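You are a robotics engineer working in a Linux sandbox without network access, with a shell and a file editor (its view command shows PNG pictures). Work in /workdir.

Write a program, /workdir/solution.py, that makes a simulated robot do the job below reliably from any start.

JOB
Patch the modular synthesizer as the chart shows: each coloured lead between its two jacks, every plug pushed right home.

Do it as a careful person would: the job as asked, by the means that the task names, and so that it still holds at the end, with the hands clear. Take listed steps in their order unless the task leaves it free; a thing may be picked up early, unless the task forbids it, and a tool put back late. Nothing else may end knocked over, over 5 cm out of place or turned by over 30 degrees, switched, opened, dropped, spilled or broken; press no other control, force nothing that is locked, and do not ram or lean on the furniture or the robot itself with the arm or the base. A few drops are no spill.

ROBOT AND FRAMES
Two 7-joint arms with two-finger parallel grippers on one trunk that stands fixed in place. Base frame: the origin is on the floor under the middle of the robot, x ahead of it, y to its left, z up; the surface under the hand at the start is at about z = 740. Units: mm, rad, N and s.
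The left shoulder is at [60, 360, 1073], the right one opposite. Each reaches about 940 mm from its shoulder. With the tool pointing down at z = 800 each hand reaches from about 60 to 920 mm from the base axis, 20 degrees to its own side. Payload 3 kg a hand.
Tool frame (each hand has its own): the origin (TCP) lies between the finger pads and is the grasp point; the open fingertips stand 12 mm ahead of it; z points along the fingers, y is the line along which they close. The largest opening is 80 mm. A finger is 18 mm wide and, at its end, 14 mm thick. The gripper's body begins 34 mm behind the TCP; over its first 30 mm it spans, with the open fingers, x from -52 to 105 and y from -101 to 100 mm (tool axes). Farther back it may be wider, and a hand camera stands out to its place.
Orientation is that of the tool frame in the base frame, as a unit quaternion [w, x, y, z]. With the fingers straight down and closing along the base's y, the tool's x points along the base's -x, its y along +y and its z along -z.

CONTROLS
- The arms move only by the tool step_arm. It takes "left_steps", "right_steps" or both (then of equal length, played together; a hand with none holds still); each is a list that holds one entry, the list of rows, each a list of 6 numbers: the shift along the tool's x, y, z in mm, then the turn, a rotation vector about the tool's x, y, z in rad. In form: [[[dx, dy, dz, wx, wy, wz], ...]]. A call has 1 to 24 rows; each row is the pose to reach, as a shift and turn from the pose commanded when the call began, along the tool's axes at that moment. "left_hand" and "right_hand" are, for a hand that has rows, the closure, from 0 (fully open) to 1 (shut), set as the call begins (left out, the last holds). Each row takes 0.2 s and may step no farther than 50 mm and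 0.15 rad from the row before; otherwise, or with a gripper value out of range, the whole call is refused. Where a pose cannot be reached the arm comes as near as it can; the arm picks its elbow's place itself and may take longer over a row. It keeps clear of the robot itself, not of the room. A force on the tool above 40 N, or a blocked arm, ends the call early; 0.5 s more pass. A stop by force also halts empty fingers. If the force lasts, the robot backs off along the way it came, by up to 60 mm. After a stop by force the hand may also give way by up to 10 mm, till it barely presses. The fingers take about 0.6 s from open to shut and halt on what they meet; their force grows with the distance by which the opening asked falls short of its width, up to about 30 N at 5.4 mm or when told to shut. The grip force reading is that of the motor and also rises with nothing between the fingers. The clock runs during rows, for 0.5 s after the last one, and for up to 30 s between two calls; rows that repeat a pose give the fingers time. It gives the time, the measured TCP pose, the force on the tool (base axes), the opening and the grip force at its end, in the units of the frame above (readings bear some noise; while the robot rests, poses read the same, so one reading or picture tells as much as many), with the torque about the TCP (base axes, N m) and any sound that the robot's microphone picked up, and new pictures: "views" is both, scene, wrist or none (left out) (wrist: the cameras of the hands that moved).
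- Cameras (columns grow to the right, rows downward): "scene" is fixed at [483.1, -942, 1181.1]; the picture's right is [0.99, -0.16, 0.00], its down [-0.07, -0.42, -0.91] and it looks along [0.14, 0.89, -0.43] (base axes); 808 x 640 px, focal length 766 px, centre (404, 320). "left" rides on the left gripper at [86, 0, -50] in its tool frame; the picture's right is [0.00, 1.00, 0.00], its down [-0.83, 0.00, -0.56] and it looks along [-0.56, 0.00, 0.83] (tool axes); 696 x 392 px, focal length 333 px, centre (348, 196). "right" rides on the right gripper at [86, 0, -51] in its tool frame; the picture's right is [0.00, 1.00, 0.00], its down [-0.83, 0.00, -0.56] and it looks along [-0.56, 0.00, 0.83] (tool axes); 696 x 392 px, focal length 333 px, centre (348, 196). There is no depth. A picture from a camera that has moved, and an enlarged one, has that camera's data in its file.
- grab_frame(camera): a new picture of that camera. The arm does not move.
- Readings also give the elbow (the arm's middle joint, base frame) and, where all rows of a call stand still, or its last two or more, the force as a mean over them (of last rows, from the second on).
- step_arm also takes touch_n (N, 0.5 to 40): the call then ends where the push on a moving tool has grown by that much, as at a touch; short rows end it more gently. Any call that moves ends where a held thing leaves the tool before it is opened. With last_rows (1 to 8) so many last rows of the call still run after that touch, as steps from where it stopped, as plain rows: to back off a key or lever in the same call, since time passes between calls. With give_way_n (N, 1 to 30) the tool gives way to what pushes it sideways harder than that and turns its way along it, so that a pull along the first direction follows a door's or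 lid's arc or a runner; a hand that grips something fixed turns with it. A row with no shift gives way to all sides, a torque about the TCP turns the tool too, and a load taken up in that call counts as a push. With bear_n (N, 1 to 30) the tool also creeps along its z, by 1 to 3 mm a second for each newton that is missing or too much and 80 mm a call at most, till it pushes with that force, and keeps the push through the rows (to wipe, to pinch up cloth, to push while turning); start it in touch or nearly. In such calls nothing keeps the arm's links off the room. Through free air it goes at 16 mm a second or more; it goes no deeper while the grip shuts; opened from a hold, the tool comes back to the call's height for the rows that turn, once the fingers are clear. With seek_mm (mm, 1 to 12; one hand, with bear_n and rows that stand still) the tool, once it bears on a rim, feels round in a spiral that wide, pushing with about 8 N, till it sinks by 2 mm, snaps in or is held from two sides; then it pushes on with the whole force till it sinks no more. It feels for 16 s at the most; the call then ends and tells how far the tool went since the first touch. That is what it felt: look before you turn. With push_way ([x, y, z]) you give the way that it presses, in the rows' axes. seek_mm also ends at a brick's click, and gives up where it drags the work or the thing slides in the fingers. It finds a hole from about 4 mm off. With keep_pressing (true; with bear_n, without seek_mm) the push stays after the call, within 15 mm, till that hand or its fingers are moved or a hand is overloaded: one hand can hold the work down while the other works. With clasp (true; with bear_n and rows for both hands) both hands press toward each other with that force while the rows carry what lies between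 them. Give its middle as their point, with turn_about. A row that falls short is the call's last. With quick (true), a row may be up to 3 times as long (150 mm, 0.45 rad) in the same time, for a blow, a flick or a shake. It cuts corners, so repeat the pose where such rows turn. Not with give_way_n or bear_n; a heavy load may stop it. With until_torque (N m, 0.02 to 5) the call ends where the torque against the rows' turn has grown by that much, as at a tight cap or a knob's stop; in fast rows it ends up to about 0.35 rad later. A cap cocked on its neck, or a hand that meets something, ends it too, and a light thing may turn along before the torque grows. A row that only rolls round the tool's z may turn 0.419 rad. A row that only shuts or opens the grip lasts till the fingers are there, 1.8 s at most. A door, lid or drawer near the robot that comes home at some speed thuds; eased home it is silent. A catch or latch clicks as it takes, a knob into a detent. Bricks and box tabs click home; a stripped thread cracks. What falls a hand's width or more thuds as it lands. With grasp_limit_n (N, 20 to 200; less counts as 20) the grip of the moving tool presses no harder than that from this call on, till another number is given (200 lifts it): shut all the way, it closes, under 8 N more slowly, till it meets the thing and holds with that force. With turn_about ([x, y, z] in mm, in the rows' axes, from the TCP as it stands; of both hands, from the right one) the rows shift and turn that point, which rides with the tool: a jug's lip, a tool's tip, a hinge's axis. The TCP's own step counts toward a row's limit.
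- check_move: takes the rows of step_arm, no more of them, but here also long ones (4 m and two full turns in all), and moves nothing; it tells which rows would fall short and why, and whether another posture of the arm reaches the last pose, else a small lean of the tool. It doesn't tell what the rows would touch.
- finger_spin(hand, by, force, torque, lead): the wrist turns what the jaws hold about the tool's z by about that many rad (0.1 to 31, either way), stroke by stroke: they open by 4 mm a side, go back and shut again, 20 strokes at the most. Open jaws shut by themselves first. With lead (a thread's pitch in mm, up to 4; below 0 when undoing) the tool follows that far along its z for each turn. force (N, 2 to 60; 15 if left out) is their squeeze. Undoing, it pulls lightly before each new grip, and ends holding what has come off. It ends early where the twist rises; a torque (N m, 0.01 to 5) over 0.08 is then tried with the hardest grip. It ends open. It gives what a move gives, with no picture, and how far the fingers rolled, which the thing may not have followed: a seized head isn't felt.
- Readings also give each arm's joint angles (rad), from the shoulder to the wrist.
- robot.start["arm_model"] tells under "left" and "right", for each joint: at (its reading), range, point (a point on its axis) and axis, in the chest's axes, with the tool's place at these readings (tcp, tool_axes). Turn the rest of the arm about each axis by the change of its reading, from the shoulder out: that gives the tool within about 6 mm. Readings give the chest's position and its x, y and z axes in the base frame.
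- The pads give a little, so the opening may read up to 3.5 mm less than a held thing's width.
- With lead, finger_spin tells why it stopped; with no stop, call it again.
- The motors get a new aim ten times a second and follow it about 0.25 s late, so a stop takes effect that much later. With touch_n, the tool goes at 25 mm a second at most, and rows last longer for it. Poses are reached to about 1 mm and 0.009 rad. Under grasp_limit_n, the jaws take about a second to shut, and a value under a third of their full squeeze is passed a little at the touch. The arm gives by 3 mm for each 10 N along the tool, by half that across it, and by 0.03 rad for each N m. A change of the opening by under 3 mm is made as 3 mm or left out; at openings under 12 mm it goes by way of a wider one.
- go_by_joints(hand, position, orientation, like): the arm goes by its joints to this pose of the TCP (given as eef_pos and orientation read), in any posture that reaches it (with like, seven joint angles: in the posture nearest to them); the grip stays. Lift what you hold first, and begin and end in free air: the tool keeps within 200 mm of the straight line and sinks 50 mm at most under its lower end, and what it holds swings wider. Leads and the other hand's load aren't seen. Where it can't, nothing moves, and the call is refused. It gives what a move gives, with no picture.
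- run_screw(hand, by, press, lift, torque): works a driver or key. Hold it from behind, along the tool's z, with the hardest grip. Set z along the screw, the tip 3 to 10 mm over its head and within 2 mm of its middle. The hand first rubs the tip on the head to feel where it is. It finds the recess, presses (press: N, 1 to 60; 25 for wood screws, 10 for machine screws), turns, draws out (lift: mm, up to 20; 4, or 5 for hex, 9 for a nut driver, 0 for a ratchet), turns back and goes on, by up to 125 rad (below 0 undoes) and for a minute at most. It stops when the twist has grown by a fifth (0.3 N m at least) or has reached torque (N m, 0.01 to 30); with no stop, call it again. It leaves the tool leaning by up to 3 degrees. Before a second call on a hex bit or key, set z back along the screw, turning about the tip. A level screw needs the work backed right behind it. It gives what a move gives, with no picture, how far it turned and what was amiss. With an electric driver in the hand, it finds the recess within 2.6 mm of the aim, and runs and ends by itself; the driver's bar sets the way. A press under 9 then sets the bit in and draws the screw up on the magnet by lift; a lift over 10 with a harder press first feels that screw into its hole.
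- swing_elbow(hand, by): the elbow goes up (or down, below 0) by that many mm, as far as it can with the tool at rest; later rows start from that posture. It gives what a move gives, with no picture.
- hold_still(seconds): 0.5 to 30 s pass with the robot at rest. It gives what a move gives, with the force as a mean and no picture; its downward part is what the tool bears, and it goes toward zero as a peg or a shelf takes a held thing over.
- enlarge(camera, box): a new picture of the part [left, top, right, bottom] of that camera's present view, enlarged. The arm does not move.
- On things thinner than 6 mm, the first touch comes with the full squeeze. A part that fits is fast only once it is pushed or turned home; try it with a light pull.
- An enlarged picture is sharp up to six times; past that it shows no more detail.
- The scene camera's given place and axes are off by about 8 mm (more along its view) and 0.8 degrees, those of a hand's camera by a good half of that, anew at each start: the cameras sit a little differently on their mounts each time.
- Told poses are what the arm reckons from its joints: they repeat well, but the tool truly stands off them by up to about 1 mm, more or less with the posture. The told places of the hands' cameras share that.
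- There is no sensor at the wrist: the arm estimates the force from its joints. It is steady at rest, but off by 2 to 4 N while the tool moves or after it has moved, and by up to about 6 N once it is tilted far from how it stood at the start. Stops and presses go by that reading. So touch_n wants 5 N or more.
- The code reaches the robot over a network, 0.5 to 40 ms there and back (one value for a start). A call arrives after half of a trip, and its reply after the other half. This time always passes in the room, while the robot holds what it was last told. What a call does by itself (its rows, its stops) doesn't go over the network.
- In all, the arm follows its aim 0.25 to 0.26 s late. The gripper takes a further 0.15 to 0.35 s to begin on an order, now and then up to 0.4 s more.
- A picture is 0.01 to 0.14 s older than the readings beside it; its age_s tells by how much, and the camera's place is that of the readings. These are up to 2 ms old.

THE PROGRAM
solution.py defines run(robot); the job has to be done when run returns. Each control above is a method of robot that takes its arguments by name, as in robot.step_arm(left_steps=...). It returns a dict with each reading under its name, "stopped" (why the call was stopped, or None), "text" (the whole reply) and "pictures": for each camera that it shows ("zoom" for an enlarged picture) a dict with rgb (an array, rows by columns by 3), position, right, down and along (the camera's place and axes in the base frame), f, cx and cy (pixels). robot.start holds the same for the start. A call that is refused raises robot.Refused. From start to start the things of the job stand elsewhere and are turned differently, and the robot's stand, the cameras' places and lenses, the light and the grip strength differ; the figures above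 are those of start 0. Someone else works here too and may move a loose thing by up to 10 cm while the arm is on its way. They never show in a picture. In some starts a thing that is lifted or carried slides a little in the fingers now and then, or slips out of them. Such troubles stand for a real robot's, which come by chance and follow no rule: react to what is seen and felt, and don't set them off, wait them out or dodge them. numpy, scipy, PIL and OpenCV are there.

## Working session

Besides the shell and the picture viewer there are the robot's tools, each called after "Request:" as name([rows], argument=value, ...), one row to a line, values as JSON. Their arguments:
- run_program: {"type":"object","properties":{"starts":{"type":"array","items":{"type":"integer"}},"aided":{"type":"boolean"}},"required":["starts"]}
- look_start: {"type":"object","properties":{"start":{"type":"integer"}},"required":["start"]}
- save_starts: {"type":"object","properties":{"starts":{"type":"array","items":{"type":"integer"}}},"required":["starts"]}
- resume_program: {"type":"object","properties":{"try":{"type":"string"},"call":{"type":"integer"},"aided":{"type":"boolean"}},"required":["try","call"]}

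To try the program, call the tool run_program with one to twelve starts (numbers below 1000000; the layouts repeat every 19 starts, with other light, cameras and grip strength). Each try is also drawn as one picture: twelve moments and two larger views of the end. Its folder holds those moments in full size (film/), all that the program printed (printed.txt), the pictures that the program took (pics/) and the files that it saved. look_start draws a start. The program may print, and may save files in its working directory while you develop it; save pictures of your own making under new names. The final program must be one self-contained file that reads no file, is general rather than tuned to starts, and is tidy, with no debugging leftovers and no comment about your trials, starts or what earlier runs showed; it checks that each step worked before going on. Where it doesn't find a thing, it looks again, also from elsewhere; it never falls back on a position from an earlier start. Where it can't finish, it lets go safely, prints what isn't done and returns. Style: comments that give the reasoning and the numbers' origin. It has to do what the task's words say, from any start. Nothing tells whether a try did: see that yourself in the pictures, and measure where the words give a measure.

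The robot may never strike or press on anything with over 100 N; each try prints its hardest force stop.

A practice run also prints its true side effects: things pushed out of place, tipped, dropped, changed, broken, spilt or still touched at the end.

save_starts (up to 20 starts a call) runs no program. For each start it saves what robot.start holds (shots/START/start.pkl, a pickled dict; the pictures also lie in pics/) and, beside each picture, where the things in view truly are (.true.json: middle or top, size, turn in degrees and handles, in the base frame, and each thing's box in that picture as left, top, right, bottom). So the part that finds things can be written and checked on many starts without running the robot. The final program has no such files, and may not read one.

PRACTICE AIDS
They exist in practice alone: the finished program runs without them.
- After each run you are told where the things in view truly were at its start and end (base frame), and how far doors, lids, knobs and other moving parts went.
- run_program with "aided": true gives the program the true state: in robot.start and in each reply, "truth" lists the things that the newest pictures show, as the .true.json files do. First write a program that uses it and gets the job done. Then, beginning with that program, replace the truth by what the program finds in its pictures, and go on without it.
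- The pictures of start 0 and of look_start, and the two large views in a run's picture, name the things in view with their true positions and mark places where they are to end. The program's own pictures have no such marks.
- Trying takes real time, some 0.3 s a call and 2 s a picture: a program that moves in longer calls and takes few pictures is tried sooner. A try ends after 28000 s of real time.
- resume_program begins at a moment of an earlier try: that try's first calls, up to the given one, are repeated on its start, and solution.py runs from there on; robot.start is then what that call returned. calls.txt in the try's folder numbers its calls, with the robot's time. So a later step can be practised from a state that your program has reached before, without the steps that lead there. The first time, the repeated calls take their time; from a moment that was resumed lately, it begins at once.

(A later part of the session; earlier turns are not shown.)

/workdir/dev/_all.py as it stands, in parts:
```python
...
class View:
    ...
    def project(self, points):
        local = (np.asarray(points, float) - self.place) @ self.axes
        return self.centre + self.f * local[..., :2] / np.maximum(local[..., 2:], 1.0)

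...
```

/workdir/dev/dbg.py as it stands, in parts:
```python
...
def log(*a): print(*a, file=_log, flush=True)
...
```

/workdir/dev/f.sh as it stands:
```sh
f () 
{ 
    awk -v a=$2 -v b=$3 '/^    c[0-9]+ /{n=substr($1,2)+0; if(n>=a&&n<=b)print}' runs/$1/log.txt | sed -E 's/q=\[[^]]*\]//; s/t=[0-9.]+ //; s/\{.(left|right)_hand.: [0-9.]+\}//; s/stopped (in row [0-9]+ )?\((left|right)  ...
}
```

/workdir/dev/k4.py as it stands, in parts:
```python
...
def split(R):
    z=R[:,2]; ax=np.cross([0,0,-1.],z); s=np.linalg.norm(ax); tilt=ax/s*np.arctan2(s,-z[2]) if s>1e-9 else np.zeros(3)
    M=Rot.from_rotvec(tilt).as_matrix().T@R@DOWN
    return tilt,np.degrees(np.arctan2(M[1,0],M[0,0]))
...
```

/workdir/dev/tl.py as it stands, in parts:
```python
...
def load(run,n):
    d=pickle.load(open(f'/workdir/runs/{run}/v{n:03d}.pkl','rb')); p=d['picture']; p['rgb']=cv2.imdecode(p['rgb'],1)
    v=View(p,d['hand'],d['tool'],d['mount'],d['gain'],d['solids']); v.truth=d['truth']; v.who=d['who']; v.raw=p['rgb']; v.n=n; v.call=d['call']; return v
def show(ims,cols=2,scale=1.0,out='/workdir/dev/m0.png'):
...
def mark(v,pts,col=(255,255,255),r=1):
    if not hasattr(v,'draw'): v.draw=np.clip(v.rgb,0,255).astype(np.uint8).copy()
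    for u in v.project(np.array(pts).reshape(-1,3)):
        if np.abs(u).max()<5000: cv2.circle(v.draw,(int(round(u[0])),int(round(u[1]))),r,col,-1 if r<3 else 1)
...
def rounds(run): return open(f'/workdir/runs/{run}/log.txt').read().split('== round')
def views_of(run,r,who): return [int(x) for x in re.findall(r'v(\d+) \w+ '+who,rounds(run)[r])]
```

```bash
cd /workdir; . dev/f.sh; f 020_start21 243 262 | cut -c1-100; f 020_start25 783 802| cut -c1-100; cd dev; python3 - <<'E'
from tl import *
ims=[]
for run,r in (('020_start21',6),('020_start25',16)):
    ids=views_of(run,r,'hand_over')+views_of(run,r,'insert')[1:5]
    ims+=[load(run,n) for n in ids]
show(ims,3,0.75)
E
```

```text
 c243 insert R p=[678.2 -90.5 838.1] F=[-1.7 2.8 0.2] op=10.4 ey=-325 
 c244 insert R p=[680.2 -93.9 826.3] F=[-3.3 1. 8.6] op=10.7 ey=-327 {'bear_n': 12, 'seek_mm': 4} ['
 c246 insert R p=[676.8 -91.8 847.5] F=[-1.1 0.3 -1.9] op=10.4 ey=-327 
 c248 insert R p=[677.5 -89.7 842. ] F=[-1.2 1. 0. ] op=10.4 ey=-325 
 c249 insert R p=[676.8 -87.7 806.9] F=[-2.5 -0.5 0.7] op=10.4 ey=-315 {'bear_n': 12, 'seek_mm': 5} 
 c251 insert R p=[677.4 -88.5 852.7] F=[-0.1 -0.4 -1.2] op=10.4 ey=-326 
 c253 insert R p=[677.1 -89.2 840.3] F=[-1.7 2.4 -0.3] op=10.4 ey=-325 
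 c254 insert R p=[683.1 -91.5 804.6] F=[1.2 3.6 7.1] op=10.4 ey=-320 {'bear_n': 12, 'seek_mm': 6} ['
 c256 insert R p=[675.5 -88.8 846.9] F=[-1.6 0.8 -1.2] op=10.4 ey=-327 
 c258 insert R p=[678.2 -89.3 837.3] F=[-0.9 0.6 -0.7] op=10.4 ey=-326 
 c259 insert R p=[678.5 -89.3 804.6] F=[-1.8 1.2 -1.2] op=10.4 ey=-322 {'bear_n': 12, 'seek_mm': 7} 
 c261 insert R p=[677.9 -89.2 874.4] F=[-1.3 0.7 -1.6] op=10.4 ey=-329 
 c783 insert R p=[ 683. -159. 902.6] F=[-0.8 0.6 1.4] op=10.6 ey=-352 
 c785 insert R p=[ 683.4 -160.7 848.1] F=[-0.4 0.9 0.8] op=10.6 ey=-350 
 c787 insert R p=[ 682.7 -159.9 836.6] F=[-0.4 0.9 1.6] op=10.6 ey=-348 
 c788 insert R p=[ 687. -160.5 826.9] F=[-1. 4.9 6.8] op=10.6 ey=-346 {'bear_n': 12, 'seek_mm': 4} [
 c790 insert R p=[ 682. -162.9 847.9] F=[ 0. -0.5 0.2] op=10.6 ey=-349 
 c792 insert R p=[ 682. -159.8 838.3] F=[0.2 0.4 1.9] op=10.6 ey=-347 
 c793 insert R p=[ 686.9 -160.6 815.2] F=[0.9 5.2 9.1] op=10.6 ey=-343 {'bear_n': 12, 'seek_mm': 5} 
 c795 insert R p=[ 680.1 -162.7 845.5] F=[0.2 0.5 0.2] op=10.6 ey=-347 
 c797 insert R p=[ 681.9 -159.5 837.2] F=[-0.4 0.3 0.1] op=10.6 ey=-344 
 c798 insert R p=[ 681. -156. 806.3] F=[-0.6 0.8 2.9] op=10.6 ey=-327 {'bear_n': 12, 'seek_mm': 6} [
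 c800 insert R p=[ 681.7 -159.6 849.9] F=[-0.3 0.1 -0.4] op=10.6 ey=-344 
 c802 insert R p=[ 680.9 -159.4 837.6] F=[-0.3 0. 0.4] op=10.6 ey=-344 
```

View /workdir/dev/m0.png

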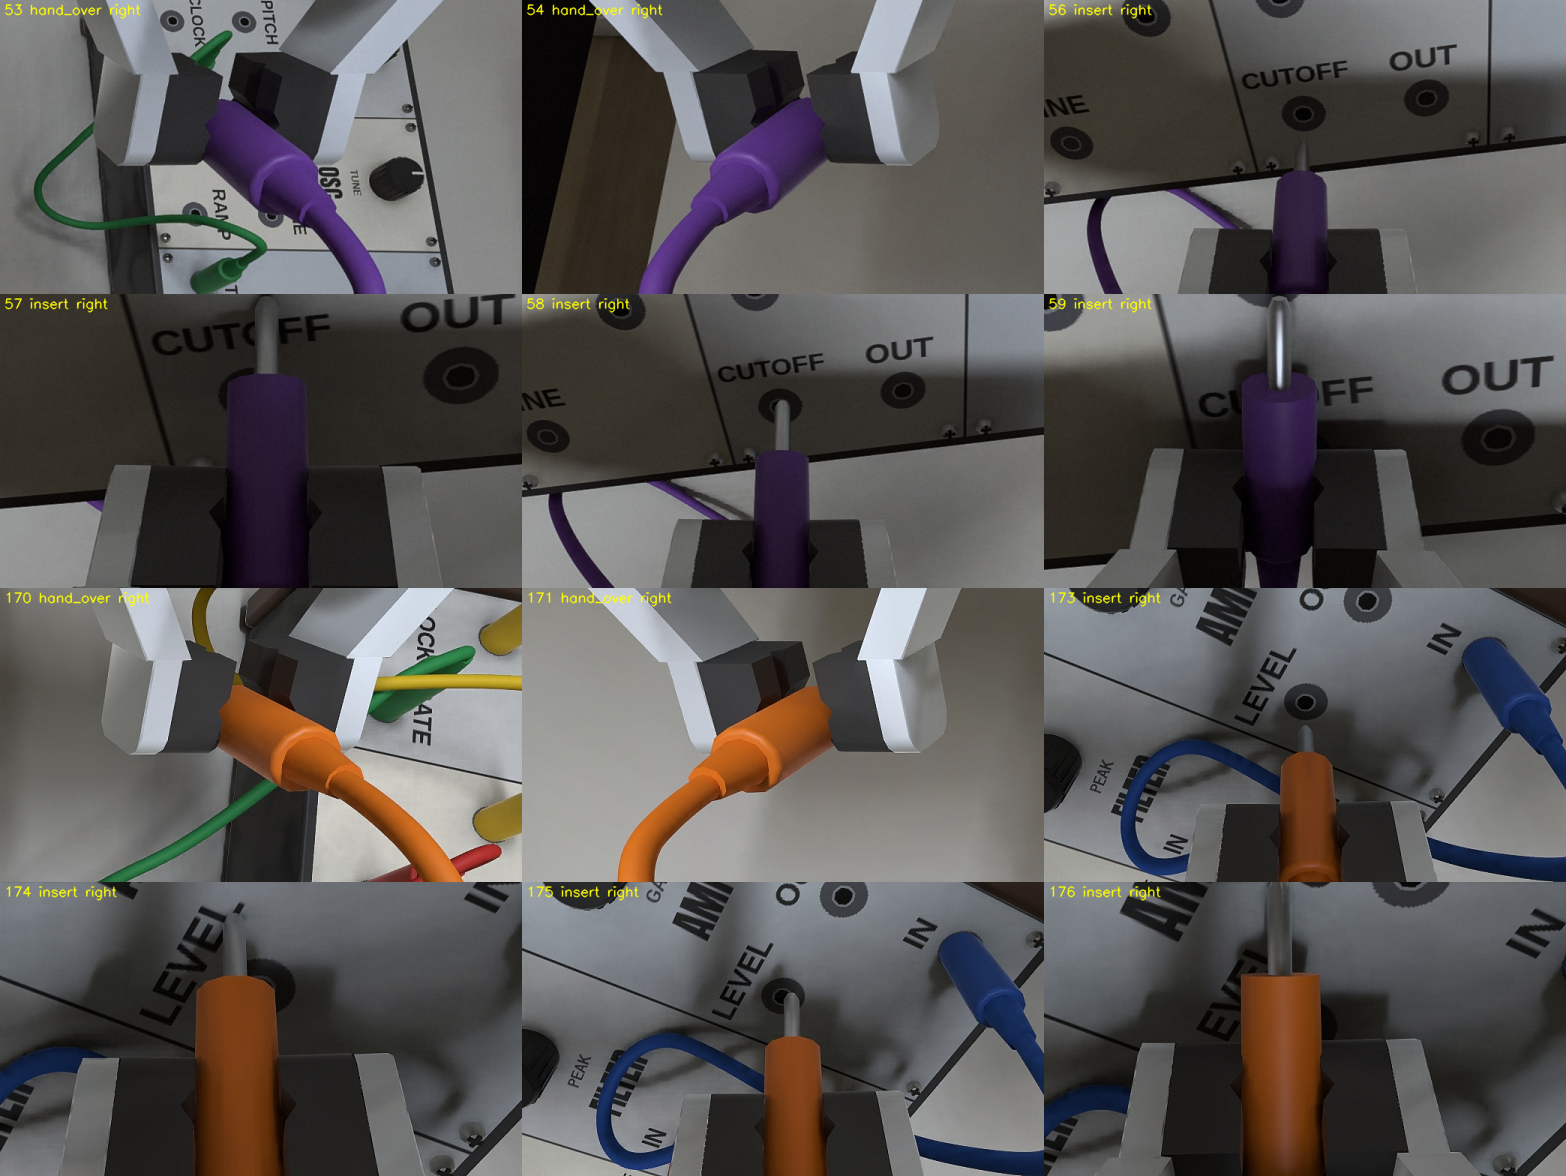

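```bash
cd /workdir/dev; cat > t21.py <<'E'
from tl import *
ims=[]
for a in sys.argv[1:]:
    run,r=a.split(':'); run=run if '_' in run else '020_start'+run; r=int(r); txt=rounds(run)[r]
    g=re.search(r"ROUND .*\('(\w+)', array\(\[([^\]]*)\]\)",txt); p=np.array(g[2].split(','),float)
    vs=[load(run,k) for k in views_of(run,r,'survey')[:2]]; v=vs[g[1]=='right']
    mark(v,[p],(255,255,255),4); u=np.clip(v.project(p),[116,66],[580,326]).astype(int)
    ims.append(cv2.resize(v.draw[u[1]-65:u[1]+65,u[0]-116:u[0]+116],(696,392)))
    for k in views_of(run,r,'aim')[:2]:
        v=load(run,k); mark(v,[p],(255,255,255),4); ims.append(v)
show(ims,3,0.62)
E
python3 t21.py 33:12 33:14 33:16 19:18 19:20 19:21 7:12; cd ..; . dev/f.sh; f 020_start33 585 594 | cut -c1-90;  f 020_start19 833 841 | cut -c1-90;
```

```text
 c585 pick R p=[ 493.6 -297.2 943.4] F=[ 0.3 1. -0.4] op=0.0 ey=-330 
 c586 aim R p=[ 528.8 -301. 821.1] F=[1.5 0.8 1. ] op=19.9 ey=-392 
 c588 aim R p=[ 458.9 -292.2 822.6] F=[1.8 1.2 0.7] op=19.9 ey=-373 
 c590 straddle R p=[ 494.5 -296.9 796.5] F=[0.4 1. 0.5] op=19.9 ey=-387 
 c591 straddle R p=[ 495.4 -297.9 767.2] F=[-0.7 1.4 1.9] op=19.9 ey=-389 
 c592 touch_down R p=[ 494.9 -297.6 755.8] F=[ 0.3 -0.2 4.1] op=20.2 ey=-387 {'touch_n': 6
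 c593 touch_down R p=[ 495. -297.4 755.7] F=[-1.3 1.3 2.7] op=19.9 ey=-385 {'touch_n': 6} 
 c833 unwind R p=[ 431.1 -469.9 1149.6] F=[ 2.5 -0.5 -1.8] op=0.0 ey=-312 {'hand': 'right'
 c834 pick L p=[336.1 -26.9 942.1] F=[ 1. 2.9 -1.2] op=0.0 ey=294 
 c835 aim L p=[306.6 -43.8 821.5] F=[0.9 1.9 2.6] op=20.0 ey=263 
 c837 aim L p=[367. -8.7 822.8] F=[-1.2 1.7 0. ] op=20.0 ey=283 
 c839 straddle L p=[335.6 -27.9 797.7] F=[1.6 1.7 1.1] op=20.0 ey=261 
 c840 straddle L p=[337.1 -26.2 768.1] F=[0. 1.6 2.4] op=20.0 ey=247 
 c841 touch_down L p=[336.8 -26.7 756.7] F=[0.4 2.8 3.5] op=20.0 ey=240 {'touch_n': 6} TOU
```

View /workdir/dev/m0.png

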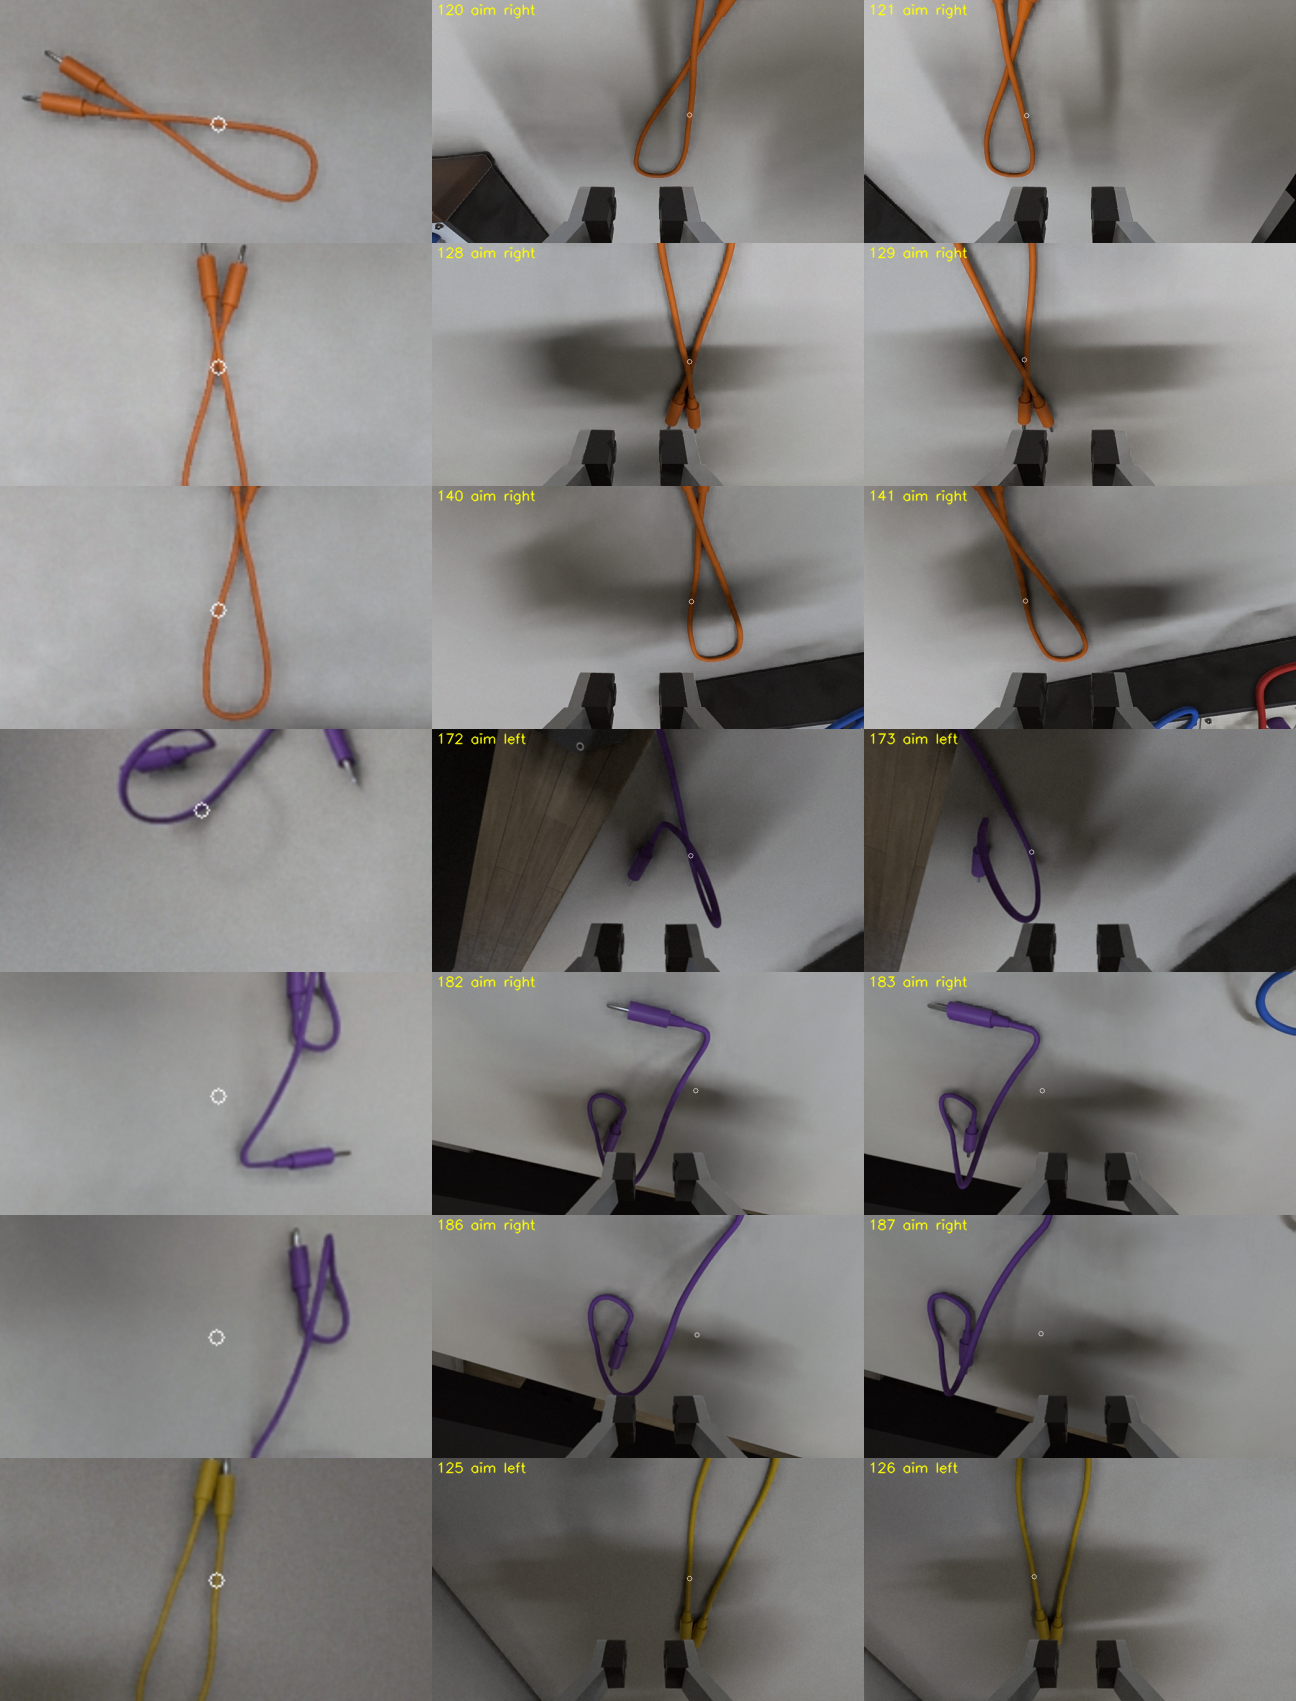

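```bash
cd /workdir; . dev/f.sh; f 020_start19 704 722 | cut -c1-100; f 020_start21 96 106 | cut -c1-110; cat dev/ed.py; sed -n '/^class Panel/,/^def /p' src/c_panel.py; sed -n '/^def track_panel/,$p' src/c_panel.py
```

```text
 c704 hand_over L p=[ 440. 34.1 1147.7] F=[0.5 1.7 0. ] op=32.1 ey=253 
 c705 hand_over L p=[ 439.1 19.4 1111.2] F=[-0.3 1.8 2.6] op=32.1 ey=256 
 c706 hand_over L p=[ 439. 16. 1103.8] F=[-0.5 2.6 1.9] op=32.1 ey=253 {'touch_n': 8} 
 c707 hand_over L p=[ 439.2 16.1 1103.9] F=[1. 1.5 2.5] op=10.4 ey=253 
 c708 hand_over R p=[ 439.3 -5.7 1089.1] F=[ 1.7 -2.1 -0.3] op=30.4 ey=-342 
 c709 hand_over R p=[ 439.8 -114.6 1115.3] F=[ 1.4 -0.3 -1.3] op=30.4 ey=-368 
 c710 unwind R p=[ 430.1 -470.5 1150. ] F=[ 2.5 -0.5 -0.3] op=30.4 ey=-313 {'hand': 'right'} 
 c711 trail L p=[ 400.3 -137.4 1094.4] F=[0.7 3. 1.4] op=10.4 ey=222 
 c712 trail L p=[ 368. -266.2 1087. ] F=[-0.2 3.2 0.6] op=10.4 ey=116 
 c714 lift L p=[ 419.8 -80.2 1084.9] F=[ 1. -0.3 0.3] op=10.4 ey=250 
 c715 unwind L p=[ 316.5 220.3 1085.6] F=[ 1. -0.2 0.8] op=10.4 ey=382 {'hand': 'left'} 
 c716 put_down L p=[316.5 -79.2 804. ] F=[0.6 1.9 0.9] op=10.4 ey=233 
 c717 put_down L p=[317. -80.2 779.7] F=[1.4 1.9 3.6] op=10.4 ey=221 {'touch_n': 6} TOUCH
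 c718 put_down L p=[317.1 -80.2 779.8] F=[1.3 2. 3.8] op=30.4 ey=221 
 c719 put_down L p=[265.8 -79.4 785.3] F=[-0.2 1.7 1.2] op=60.3 ey=216 
 c720 put_down L p=[266. -80.2 960.1] F=[ 1.3 2.4 -0.3] op=60.3 ey=288 
 c721 unwind L p=[ 429.9 422. 1149.8] F=[1.7 1.5 0.9] op=60.3 ey=307 {'hand': 'left'} 
 c722 look_from L p=[ 560.6 260.3 1050.2] F=[1.1 2.3 1.7] op=0.0 ey=368 {'left_hand': 1.0, 'right_ha
 c722 look_from R p=[ 559.6 -259.8 1049.6] F=[ 1.2 0.3 -1.3] op=0.0 ey=-368 {'left_hand': 1.0, 'righ
 c97 aim L p=[576.9 29.4 821.9] F=[ 1.3 -1.8 -0.2] op=73.8 ey=256 
 c99 straddle L p=[583.1 -6.7 798.7] F=[-2.8 -1.3 0.4] op=73.8 ey=240 
 c100 straddle L p=[582.2 -6.8 768. ] F=[-0.9 -1.3 -0.1] op=73.8 ey=233 
 c101 touch_down L p=[582.3 -6.4 755.8] F=[-0.5 -1.2 -1.7] op=73.8 ey=230 {'touch_n': 6} 
 c102 touch_down L p=[582.2 -6.4 753. ] F=[-0.5 -1.1 -0.8] op=73.8 ey=230 {'touch_n': 6} TOUCH
 c103 pick L p=[582.3 -6.4 752.9] F=[-0.5 -1.2 -0.9] op=10.4 ey=230 the held thing left the tool; the commande
 c105 withdraw L p=[582.3 -6.4 753. ] F=[-0.6 -1.1 -0.9] op=20.3 ey=230 
 c106 withdraw L p=[582.5 -6.4 803.2] F=[-1.7 -2.4 -1.7] op=20.3 ey=241 
def sub(f,a,b):
    f='/workdir/src/'+f; s=open(f).read(); assert s.count(a)==1,(f,a,s.count(a)); open(f,'w').write(s.replace(a,b))
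def between(f,a,b,new):
    f='/workdir/src/'+f; s=open(f).read(); assert s.count(a)==1,(a,s.count(a)); i=s.index(a); j=s.index(b,i) if b else len(s); open(f,'w').write(s[:i]+new+s[j:])
class Panel:
    """Where the synthesizer stands: the middle of its front row of jacks, and its yaw."""

    def __init__(self, origin, yaw):
        self.origin, self.yaw = np.array(origin, float), float(yaw)
        self.axes = turn("z", yaw)
        self.z = self.origin[2]
        self.table = self.z - CASE_HEIGHT
        self.jacks = self.origin + JACK_XY @ self.axes[:, :2].T

    def local(self, points):
        return (np.asarray(points, float) - self.origin) @ self.axes

    def distance(self, points):
        """How far points are from the case, seen from above; below 0 inside it."""
        local = self.local(points)
        x = np.maximum(CASE_X[0] - local[..., 0], local[..., 0] - CASE_X[1])
        y = np.abs(local[..., 1]) - CASE_Y
        return np.hypot(np.maximum(x, 0), np.maximum(y, 0)) + np.minimum(np.maximum(x, y), 0)

    def floor(self, point):
        """The height of the top under a point."""
        return self.z if point[2] > self.z and self.distance(point) < 0 else self.table

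    def in_work_area(self, points):
        """Which points are over the table, but not behind the case, where the chart stands."""
        local = self.local(points)
        behind = (local[..., 0] > CASE_X[1] + 20) & (np.abs(local[..., 1]) < CASE_Y + 20)
        return ~behind & (np.abs(points[..., 0] - 600) < 400) & (np.abs(points[..., 1]) < 570)


def find_rings(view, z, x_range, y_range):
def track_panel(views, panel, known):
    """Where the panel is now, found by sliding its known plan over the views.

    It may have gone 130 mm and turned 30 degrees, a little more than anyone is said to move a thing.
    """
    reach, rim = 65, 30  # pixels; the rim gives the plan room to turn
    seen, known = panel_plan(views, panel, 2 * (reach + rim)), np.pad(known, rim)
    pivot = (rim + CASE_Y / 2, rim - CASE_X[0] / 2)
    yaws = np.arange(-60, 61) / 2
    turned = [cv2.warpAffine(known, cv2.getRotationMatrix2D(pivot, yaw, 1), known.shape[::-1])
              for yaw in yaws]
    scores = np.array([cv2.matchTemplate(seen, plan, cv2.TM_CCORR) for plan in turned]) / (known ** 2).sum()
    # A score is the share of the plan that is seen again; chance alone gives a few hundredths.
    unmoved = scores[59:62, reach - 1:reach + 2, reach - 1:reach + 2].max()
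    if scores.max() < max(0.08, 1.4 * unmoved):
        return panel
    yaw, *shift = np.unravel_index(scores.argmax(), scores.shape)
    return Panel(panel.origin + panel.axes[:, :2] @ np.subtract(shift, reach) * 2, panel.yaw + yaws[yaw])
```

```bash
cd /workdir; cat src/e_plug.py
```

```text
# ---------------------------------------------------------------------------- plugs

class Plug:
    """A plug's pose: the middle of its body's front face and the way its pin points."""

    def __init__(self, front, way, match=1.0):
        self.front, self.way, self.match = np.array(front, float), unit(way), match

    @property
    def tip(self):
        return self.front + PIN * self.way

    @property
    def middle(self):
        return self.front - BODY / 2 * self.way

    def seen_from(self, tool):
        return Plug((self.front - tool[0]) @ tool[1], self.way @ tool[1], self.match)

    def carried_by(self, tool):
        return Plug(tool[0] + tool[1] @ self.front, tool[1] @ self.way, self.match)


def outline(eye, plug):
    """Points on a plug's coloured outline as seen from eye, and their outward normals.

    The pin is bare metal and hardly shows against table or panel, so it is left out.
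    """
    sight = unit(plug.middle - eye)
    side = unit(np.cross(plug.way, sight))
    ahead = unit(plug.way - (plug.way @ sight) * sight)
    rim = np.cross(plug.way, side)
    rim *= np.sign(rim @ ahead + 1e-9)
    slant = abs(plug.way @ sight)
    rings = [(back, BODY_RADIUS) for back in np.arange(1.5, BODY - 1, 1.5)]
    hidden = 1.5 + 4.0 * slant / np.sqrt(1.001 - slant ** 2)  # of the sleeve, by the body's edge
    rings += [(BODY + back, 3.7 - 0.13 * back) for back in np.arange(hidden, SLEEVE - 0.9, 1.5)]
    points = [plug.front - back * plug.way + sign * radius * side
              for back, radius in rings for sign in (-1, 1)]
    normals = [sign * side for _ in rings for sign in (-1, 1)]
    for share in (0.1, 0.3, 0.45, 0.55, 0.65, 0.75, 0.82):
        rest = np.sqrt(1 - share ** 2)
        for sign in (-1, 1):
            spoke = BODY_RADIUS * (sign * share * side + rest * rim)
            normal = unit(sign * share * slant * side + rest * ahead)
            if share > 0.4 or plug.way @ sight > 0:  # else the pin is in front of the rim
                points.append(plug.front + spoke)
                normals.append(normal)
            if share > 0.7:  # the shoulder, beside the sleeve
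                points.append(plug.front - BODY * plug.way - spoke)
                normals.append(-normal)
    return np.array(points), np.array(normals)


def find_edges(view, colour, points, normals, reach):
    """How far along each normal (mm) the colour ends, nearest to the point; NaN if it doesn't."""
    pixel = np.linalg.norm(points[0] - view.place) / view.f
    step = pixel / 2
    offsets = np.arange(-np.ceil(reach / step) - 8, np.ceil(reach / step) + 9) * step
    lines = points[:, None] + normals[:, None] * offsets[:, None]
    inside = cv2.blur(view.sample(view.mask(colour), lines), (5, 1))
    ends = (inside[:, :-1] >= 0.5) & (inside[:, 1:] < 0.5) & (np.abs(offsets[1:]) <= reach + pixel)
    end = np.where(ends, np.abs(offsets[1:]), np.inf).argmin(1)
    # The mask's border moves with blur and shade; the steepest change beside it does not.
    channels = [view.sample(np.ascontiguousarray(view.rgb[..., k]), lines) for k in range(3)]
    change = cv2.GaussianBlur(np.linalg.norm(np.diff(channels, axis=2), axis=0), (7, 1), 1.5)
    beside = np.abs(np.arange(change.shape[1]) - end[:, None]) <= 3
    weight = np.where(beside, change, 0) ** 4 + beside * 1e-9
    found = weight @ (offsets[1:] - step / 2) / weight.sum(1)
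    return np.where(ends.any(1), found, np.nan)


def fit_plug(views, colour, guess, doubts, reach=4.0):
    """Fit a plug to its outline in the views, starting from guess.

    doubts(plug) gives what else is known about it, as errors in standard deviations. The result's
    match is the share of the outline in sight that lies on an edge of the colour.
    """
    across = np.linalg.svd(guess.way[None])[2][1:]

    def posed(x):
        return Plug(guess.front + x[:3], guess.way + x[3:5] / 20 @ across)

    x, match = np.zeros(5), 0.0
    for reach in (reach, reach, reach / 2, reach / 2, 1.0, 0.7):
        plug, edges, in_sight = posed(x), [], 0
        for view in views:
            points, normals = outline(view.place, plug)
            shown = view.shows(points + normals)
            in_sight += shown.sum()
            offsets = find_edges(view, colour, points, normals, reach)
            used = shown & np.isfinite(offsets)
            arms = points[used] - plug.front
            edges.append((arms, normals[used], offsets[used]))
        arms, normals, offsets = (np.concatenate(part) for part in zip(*edges))
        if len(offsets) < 8:
            return Plug(guess.front, guess.way, 0.0)

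        def misses(x):
            moved = posed(x)
            swing = np.cross(plug.way, moved.way)
            shifts = moved.front - plug.front + np.cross(swing, arms)
            return (shifts * normals).sum(1) - offsets

        scale = max(reach / 3, 0.2)
        x = least_squares(lambda x: np.append(np.arctan(misses(x) / scale) * scale / 0.3,
                                              doubts(posed(x))), x).x
        match = (np.abs(misses(x)) < 0.6).sum() / max(in_sight, 1)
    return Plug(posed(x).front, posed(x).way, match)


def lying_at(z):
    """What is known of a plug that lies on a top at z: it may have one end on a cord."""
    return lambda plug: [(plug.front[2] - z - BODY_RADIUS) / 1.5, plug.way[2] / 0.06]


def fit_standing(view, colour, jack):
    """The plug that stands in the jack at this place; only its height is open."""
    def doubts(plug):
        return [*(plug.front - jack) / [0.3, 0.3, 20.0], *plug.way[:2] / 0.03]

    return max((fit_plug([view], colour, Plug(jack + proud * UP, -UP), doubts, 3.0)
                for proud in (0, 4, 8)), key=lambda plug: plug.match)


def find_plugs(view, colour, z):
    """The plugs of this colour that lie on a top at z, the best match first."""
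    corners = view.on_plane([[0, 0], [695, 0], [0, 391], [695, 391]], z)
    low, high = np.clip([corners.min(0), corners.max(0)], [200, -620, z], [1000, 620, z])
    if min(high[:2] - low[:2]) < 30:
        return []
    points = grid((low[0], high[0]), (low[1], high[1]), z + BODY_RADIUS)
    mask = view.mask(colour)
    thick = cv2.blur(view.sample(mask, points), (7, 7))
    count, labels = cv2.connectedComponents(np.uint8(thick > 0.85))
    plugs = []
    for label in range(1, count):
        blob = points[labels == label]
        if not 8 < len(blob) < 900:
            continue
        shifts = grid((-9, 10), (-9, 10), 0, 1.5).reshape(-1, 1, 3)
        best = (0.0, None)
        for angle in range(0, 360, 8):
            plug = Plug(blob.mean(0) + BODY / 2 * level(angle), level(angle))
            edge, normals = outline(view.place, plug)
            cord = plug.front - np.arange(BODY, BODY + SLEEVE + 6, 2.0)[:, None] * plug.way
            step = (view.sample(mask, edge - 1.8 * normals + shifts)
                    * (1 - view.sample(mask, edge + 1.8 * normals + shifts))).mean(1)
            scores = step * (0.4 + 0.6 * view.sample(mask, cord + shifts).mean(1))
            if scores.max() > best[0]:
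                best = (scores.max(), Plug(plug.front + shifts[scores.argmax(), 0], plug.way))
        if best[0] > 0.55:
            plug = fit_plug([view], colour, best[1], lying_at(z), 2.0)
            plugs.append(Plug(plug.front, plug.way, best[0]))
    return sorted(plugs, key=lambda plug: -plug.match)


def locate_plug(views, colour, expected, floor):
    """The plug that is about where expected, from two views side by side; None if there is none.

    Mostly it lies flat on the floor, but a curled cord can tip it or hold it up in the air.
    """
    def anyhow(plug):
        return [(plug.front[2] - floor - BODY_RADIUS) / 20, plug.way[2] / 0.5]

    best = (0.45, None)
    for height, view in itertools.product((0, 12, 24, 36, 48), views):
        for guess in find_plugs(view, colour, floor + height):
            off = np.linalg.norm((guess.front - expected.front)[:2])
            if off > 20 + height or guess.way @ expected.way < 0.5:
                continue
            fits = [(0.0, fit_plug(views, colour, guess, lying_at(floor), 2.0))] if height == 0 else []
            fits += [(0.1, fit_plug(views, colour, Plug(guess.front, guess.way + slope * UP), anyhow))
                     for slope in (0, -0.35, 0.35, -0.8)]
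            for handicap, plug in fits:
                if plug.front[2] > floor:
                    best = max(best, (plug.match - handicap - off / 200, plug), key=lambda fit: fit[0])
        if best[0] > 0.7:
            break
    return best[1]
```

```bash
cd /workdir; cat runs/020*/log.txt runs/017*/log.txt | grep "^    insert" | awk '{print $NF}' | sort -n | uniq -c | tr '\n' ';' | sed 's/  */ /g'; echo; cat runs/020*/log.txt runs/017*/log.txt | grep -E "seek_mm" | sed -E "s/.*seek_mm': ([0-9])\} /\1 /; s/[0-9]+\.[0-9]+/N/g; s/[0-9]+ mm/N mm/g" | sort | uniq -c | sort -rn | cut -c1-330; grep -h -A2 -E "c(244|249) .*seek" runs/020_start21/log.txt | sed -E 's/.*seek_mm//' | cut -c1-300;  grep -h -A2 -E "c(788|793) .*seek" runs/020_start25/log.txt | sed -E 's/.*seek_mm//' | cut -c1-300; cat runs/020*/log.txt runs/017*/log.txt | grep "^    insert" | awk '$NF<0.75'
```

```text
 1 0.41; 3 0.45; 2 0.46; 1 0.47; 1 0.57; 1 0.58; 2 0.6; 3 0.64; 1 0.73; 1 0.79; 1 0.84; 2 0.88; 6 0.89; 5 0.9; 1 0.91; 1 0.92; 2 0.93; 16 0.94; 5 0.95; 204 1.0;
     40 4 ['the left tool went since the first touch: [-N, -N, -N]'] stopped in row 4 (left hand): it sank and bears again, or is held from two sides; the commanded pose is now the measured one
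     39 4 ['the right tool went since the first touch: [-N, -N, -N]'] stopped in row 4 (right hand): it sank and bears again, or is held from two sides; the commanded pose is now the measured one
     28 4 ['the right tool went since the first touch: [N, N, -N]'] stopped in row 4 (right hand): it sank and bears again, or is held from two sides; the commanded pose is now the measured one
     25 4 ['the left tool went since the first touch: [-N, N, -N]'] stopped in row 4 (left hand): it sank and bears again, or is held from two sides; the commanded pose is now the measured one
     19 4 ['the left tool went since the first touch: [N, -N, -N]'] stopped in row 4 (left hand): it sank and bears again, or is held from two sides; the commanded pose is now the measured one
     15 4 ['the right tool went since the first touch: [-N, N, -N]'] stopped in row 4 (right hand): it sank and bears again, or is held from two sides; the commanded pose is now the measured one
     13 4 ['the left tool went since the first touch: [N, N, -N]'] stopped in row 4 (left hand): it sank and bears again, or is held from two sides; the commanded pose is now the measured one
     12 4 ['the right tool went since the first touch: [-N, N, -N]', 'heard: snap'] stopped in row 4 (right hand): it sank and bears again, or is held from two sides; the commanded pose is now the measured one
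     10 4 ['the left tool went since the first touch: [-N, N, -N]', 'heard: snap'] stopped in row 4 (left hand): it sank and bears again, or is held from two sides; the commanded pose is now the measured one
      8 4 ['the right tool went since the first touch: [N, N, -N]', 'heard: snap'] stopped in row 4 (right hand): it sank and bears again, or is held from two sides; the commanded pose is now the measured one
      8 4 ['the right tool went since the first touch: [N, -N, -N]'] stopped in row 4 (right hand): it sank and bears again, or is held from two sides; the commanded pose is now the measured one
      7 4 ['the right tool went since the first touch: [N, -N, -N]', 'heard: snap'] stopped in row 4 (right hand): it sank and bears again, or is held from two sides; the commanded pose is now the measured one
      6 4 ['the right tool went since the first touch: [-N, -N, -N]', 'heard: snap'] stopped in row 4 (right hand): it sank and bears again, or is held from two sides; the commanded pose is now the measured one
      6 4 ['the left tool went since the first touch: [N, N, -N]', 'heard: snap'] stopped in row 4 (left hand): it sank and bears again, or is held from two sides; the commanded pose is now the measured one
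      6 4 ['the left tool went since the first touch: [-N, -N, -N]', 'heard: snap'] stopped in row 4 (left hand): it sank and bears again, or is held from two sides; the commanded pose is now the measured one
      4 4 ['the left tool went since the first touch: [N, -N, -N]', 'heard: snap'] stopped in row 4 (left hand): it sank and bears again, or is held from two sides; the commanded pose is now the measured one
      3 4 ['the right tool went since the first touch: [N, -N, -N]'] 
      2 4 ['the left tool went since the first touch: [N, -N, -N]'] 
      1 7 ['the right tool went since the first touch: [-N, -N, -N]'] 
      1 7  stopped in row 4 (right hand): the force on the tool passed its limit at 40 N (the readings are from after the stop); the commande
      1 6 ['the right tool went since the first touch: [N, -N, -N]'] 
      1 6 ['the right tool went since the first touch: [-N, N, -N]'] stopped in row 4 (right hand): it sank and bears again, or is held from two sides; the commanded pose is now the measured one
      1 5 ['the right tool went since the first touch: [N, -N, -N]'] 
      1 5 ['the right tool went since the first touch: [-N, N, -N]'] stopped in row 4 (right hand): it sank and bears again, or is held from two sides; the commanded pose is now the measured one
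      1 4 ['the left tool went since the first touch: [-N, N, -N]'] 
      1 4 ['the left tool went since the first touch: [-N, -N, -N]'] 
': 4} ['the right tool went since the first touch: [1.8, -3.4, -5.9]'] 
    v057 right insert f=967
    insert purple 11 snap False proud 3.61 off [  2.9  -3.4 -10.4] match 0.64
--
': 5} ['the right tool went since the first touch: [-1.4, 1.2, -21.2]'] stopped in row 4 (right hand): it sank and bears again, or is held from two sides; the commanded pose is now the measured one
    v059 right insert f=800
    insert purple 11 snap False proud -15.81 off [  3.2   0.8 -29.8] match 0.57
': 4} ['the right tool went since the first touch: [4.2, -0.6, -4.3]'] 
    v174 right insert f=917
    insert orange 13 snap False proud 5.09 off [ 5.5 -0.6 -8.9] match 0.73
--
': 5} ['the right tool went since the first touch: [5.2, -0.9, -11.5]'] 
    v176 right insert f=822
    insert orange 13 snap False proud -4.58 off [  6.1  -0.6 -18.6] match 0.45
    insert green 6 snap False proud 2.27 off [  3.    1.7 -11.7] match 0.47
    insert red 5 snap False proud 9.69 off [ 0.4 -1.1 -4.3] match 0.64
    insert purple 11 snap True proud 7.05 off [-1.2  0.4 -7. ] match 0.58
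    insert purple 11 snap False proud 3.61 off [  2.9  -3.4 -10.4] match 0.64
    insert purple 11 snap False proud -15.81 off [  3.2   0.8 -29.8] match 0.57
    insert purple 11 snap False proud -15.71 off [  5.7  -2.8 -29.7] match 0.46
    insert purple 11 snap False proud -15.81 off [  0.6  -0.2 -29.8] match 0.41
    insert orange 13 snap False proud 5.09 off [ 5.5 -0.6 -8.9] match 0.73
    insert orange 13 snap False proud -4.58 off [  6.1  -0.6 -18.6] match 0.45
    insert orange 13 snap False proud -13.77 off [  0.    0.1 -27.8] match 0.6
    insert orange 13 snap False proud -14.68 off [ -1.2  -0.3 -28.7] match 0.45
    insert green 6 snap False proud 0.92 off [  0.7  -1.3 -13.1] match 0.45
    insert blue 12 snap False proud 5.31 off [ 0.5  1.  -8.7] match 0.6
    insert purple 8 snap False proud 9.39 off [-0.8 -1.8 -4.6] match 0.64
    insert green 6 snap False proud -3.01 off [ -0.1  -1.  -17. ] match 0.46
```

```bash
cd /workdir; python3 - <<'E'
import glob,re
for f in sorted(glob.glob('runs/020*/log.txt')+glob.glob('runs/017*/log.txt')):
    L=open(f).read().split('\n'); r=0
    for i,l in enumerate(L):
        if l.startswith('== round'): r=l.split()[2]
        if "'seek_mm': 4" in l:
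            m=float(L[i+2].split()[-1]) if 'match' in L[i+2] else -1
            if 'it sank' not in l or m<0.8:
                nxt=[x for x in L[i+3:i+60] if x.startswith(('NOTE','TROUBLE'))][:2]
                print(f[5:-8],'r',r,re.search(r'touch: (\[.*?\])',l)[1],'sank' if 'it sank' in l else '-',L[i+2][10:],nxt)
E
```

```text
017_start17 r 3 [-0.4, -1.4, -5.9] sank  purple 8 snap False proud 9.39 off [-0.8 -1.8 -4.6] match 0.64 ['NOTE pressed False', "NOTE home ['heard: snap']"]
017_start17 r 5 [0.8, -0.6, -3.4] sank  green 6 snap False proud -3.01 off [ -0.1  -1.  -17. ] match 0.46 ['NOTE pressed False', "NOTE home ['heard: snap']"]
017_start3 r 11 [-1.3, 1.1, -6.3] -  red 5 snap False proud 9.54 off [-1.6  0.7 -4.5] match 1.0 ['NOTE pressed False', "NOTE home ['heard: snap']"]
020_start1 r 2 [0.2, -0.5, -10.5] sank  green 6 snap False proud 2.27 off [  3.    1.7 -11.7] match 0.47 ['NOTE pressed True']
020_start1 r 5 [0.1, -0.1, -5.6] sank  red 5 snap False proud 9.69 off [ 0.4 -1.1 -4.3] match 0.64 ['NOTE pressed True', 'NOTE refused']
020_start11 r 9 [0.2, -0.7, -4.6] -  yellow 2 snap False proud 4.1 off [ 0.5 -0.4 -9.9] match 1.0 ['NOTE pressed True']
020_start19 r 5 [0.1, -0.1, -6.6] -  green 1 snap False proud 3.33 off [  0.1   0.2 -10.7] match 1.0 ['NOTE pressed True']
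020_start19 r 23 [-1.1, -0.1, -5.0] sank  purple 11 snap True proud 7.05 off [-1.2  0.4 -7. ] match 0.58 ['NOTE pressed True', 'NOTE refused']
020_start21 r 6 [1.8, -3.4, -5.9] -  purple 11 snap False proud 3.61 off [  2.9  -3.4 -10.4] match 0.64 ['TROUBLE the purple plug did not go into its jack']
020_start25 r 16 [4.2, -0.6, -4.3] -  orange 13 snap False proud 5.09 off [ 5.5 -0.6 -8.9] match 0.73 ['TROUBLE the orange plug did not go into its jack']
020_start33 r 4 [-1.4, 0.5, -4.6] sank  green 6 snap False proud 0.92 off [  0.7  -1.3 -13.1] match 0.45 ['NOTE pressed False', "NOTE home ['heard: snap']"]
020_start33 r 6 [0.5, 1.3, -4.8] sank  blue 12 snap False proud 4.56 off [-0.1  1.1 -9.4] match 0.79 ['NOTE pressed True']
020_start4 r 5 [0.6, 1.4, -4.9] sank  blue 12 snap False proud 5.31 off [ 0.5  1.  -8.7] match 0.6 ['NOTE pressed True']
020_start7 r 2 [0.3, -0.5, -6.4] -  green 6 snap False proud 4.04 off [  1.1  -0.2 -10. ] match 1.0 ['NOTE pressed True']
020_start9 r 7 [-0.8, -0.3, -6.1] -  red 5 snap False proud 4.06 off [-0.2  0.2 -9.9] match 1.0 ['NOTE pressed True']
```

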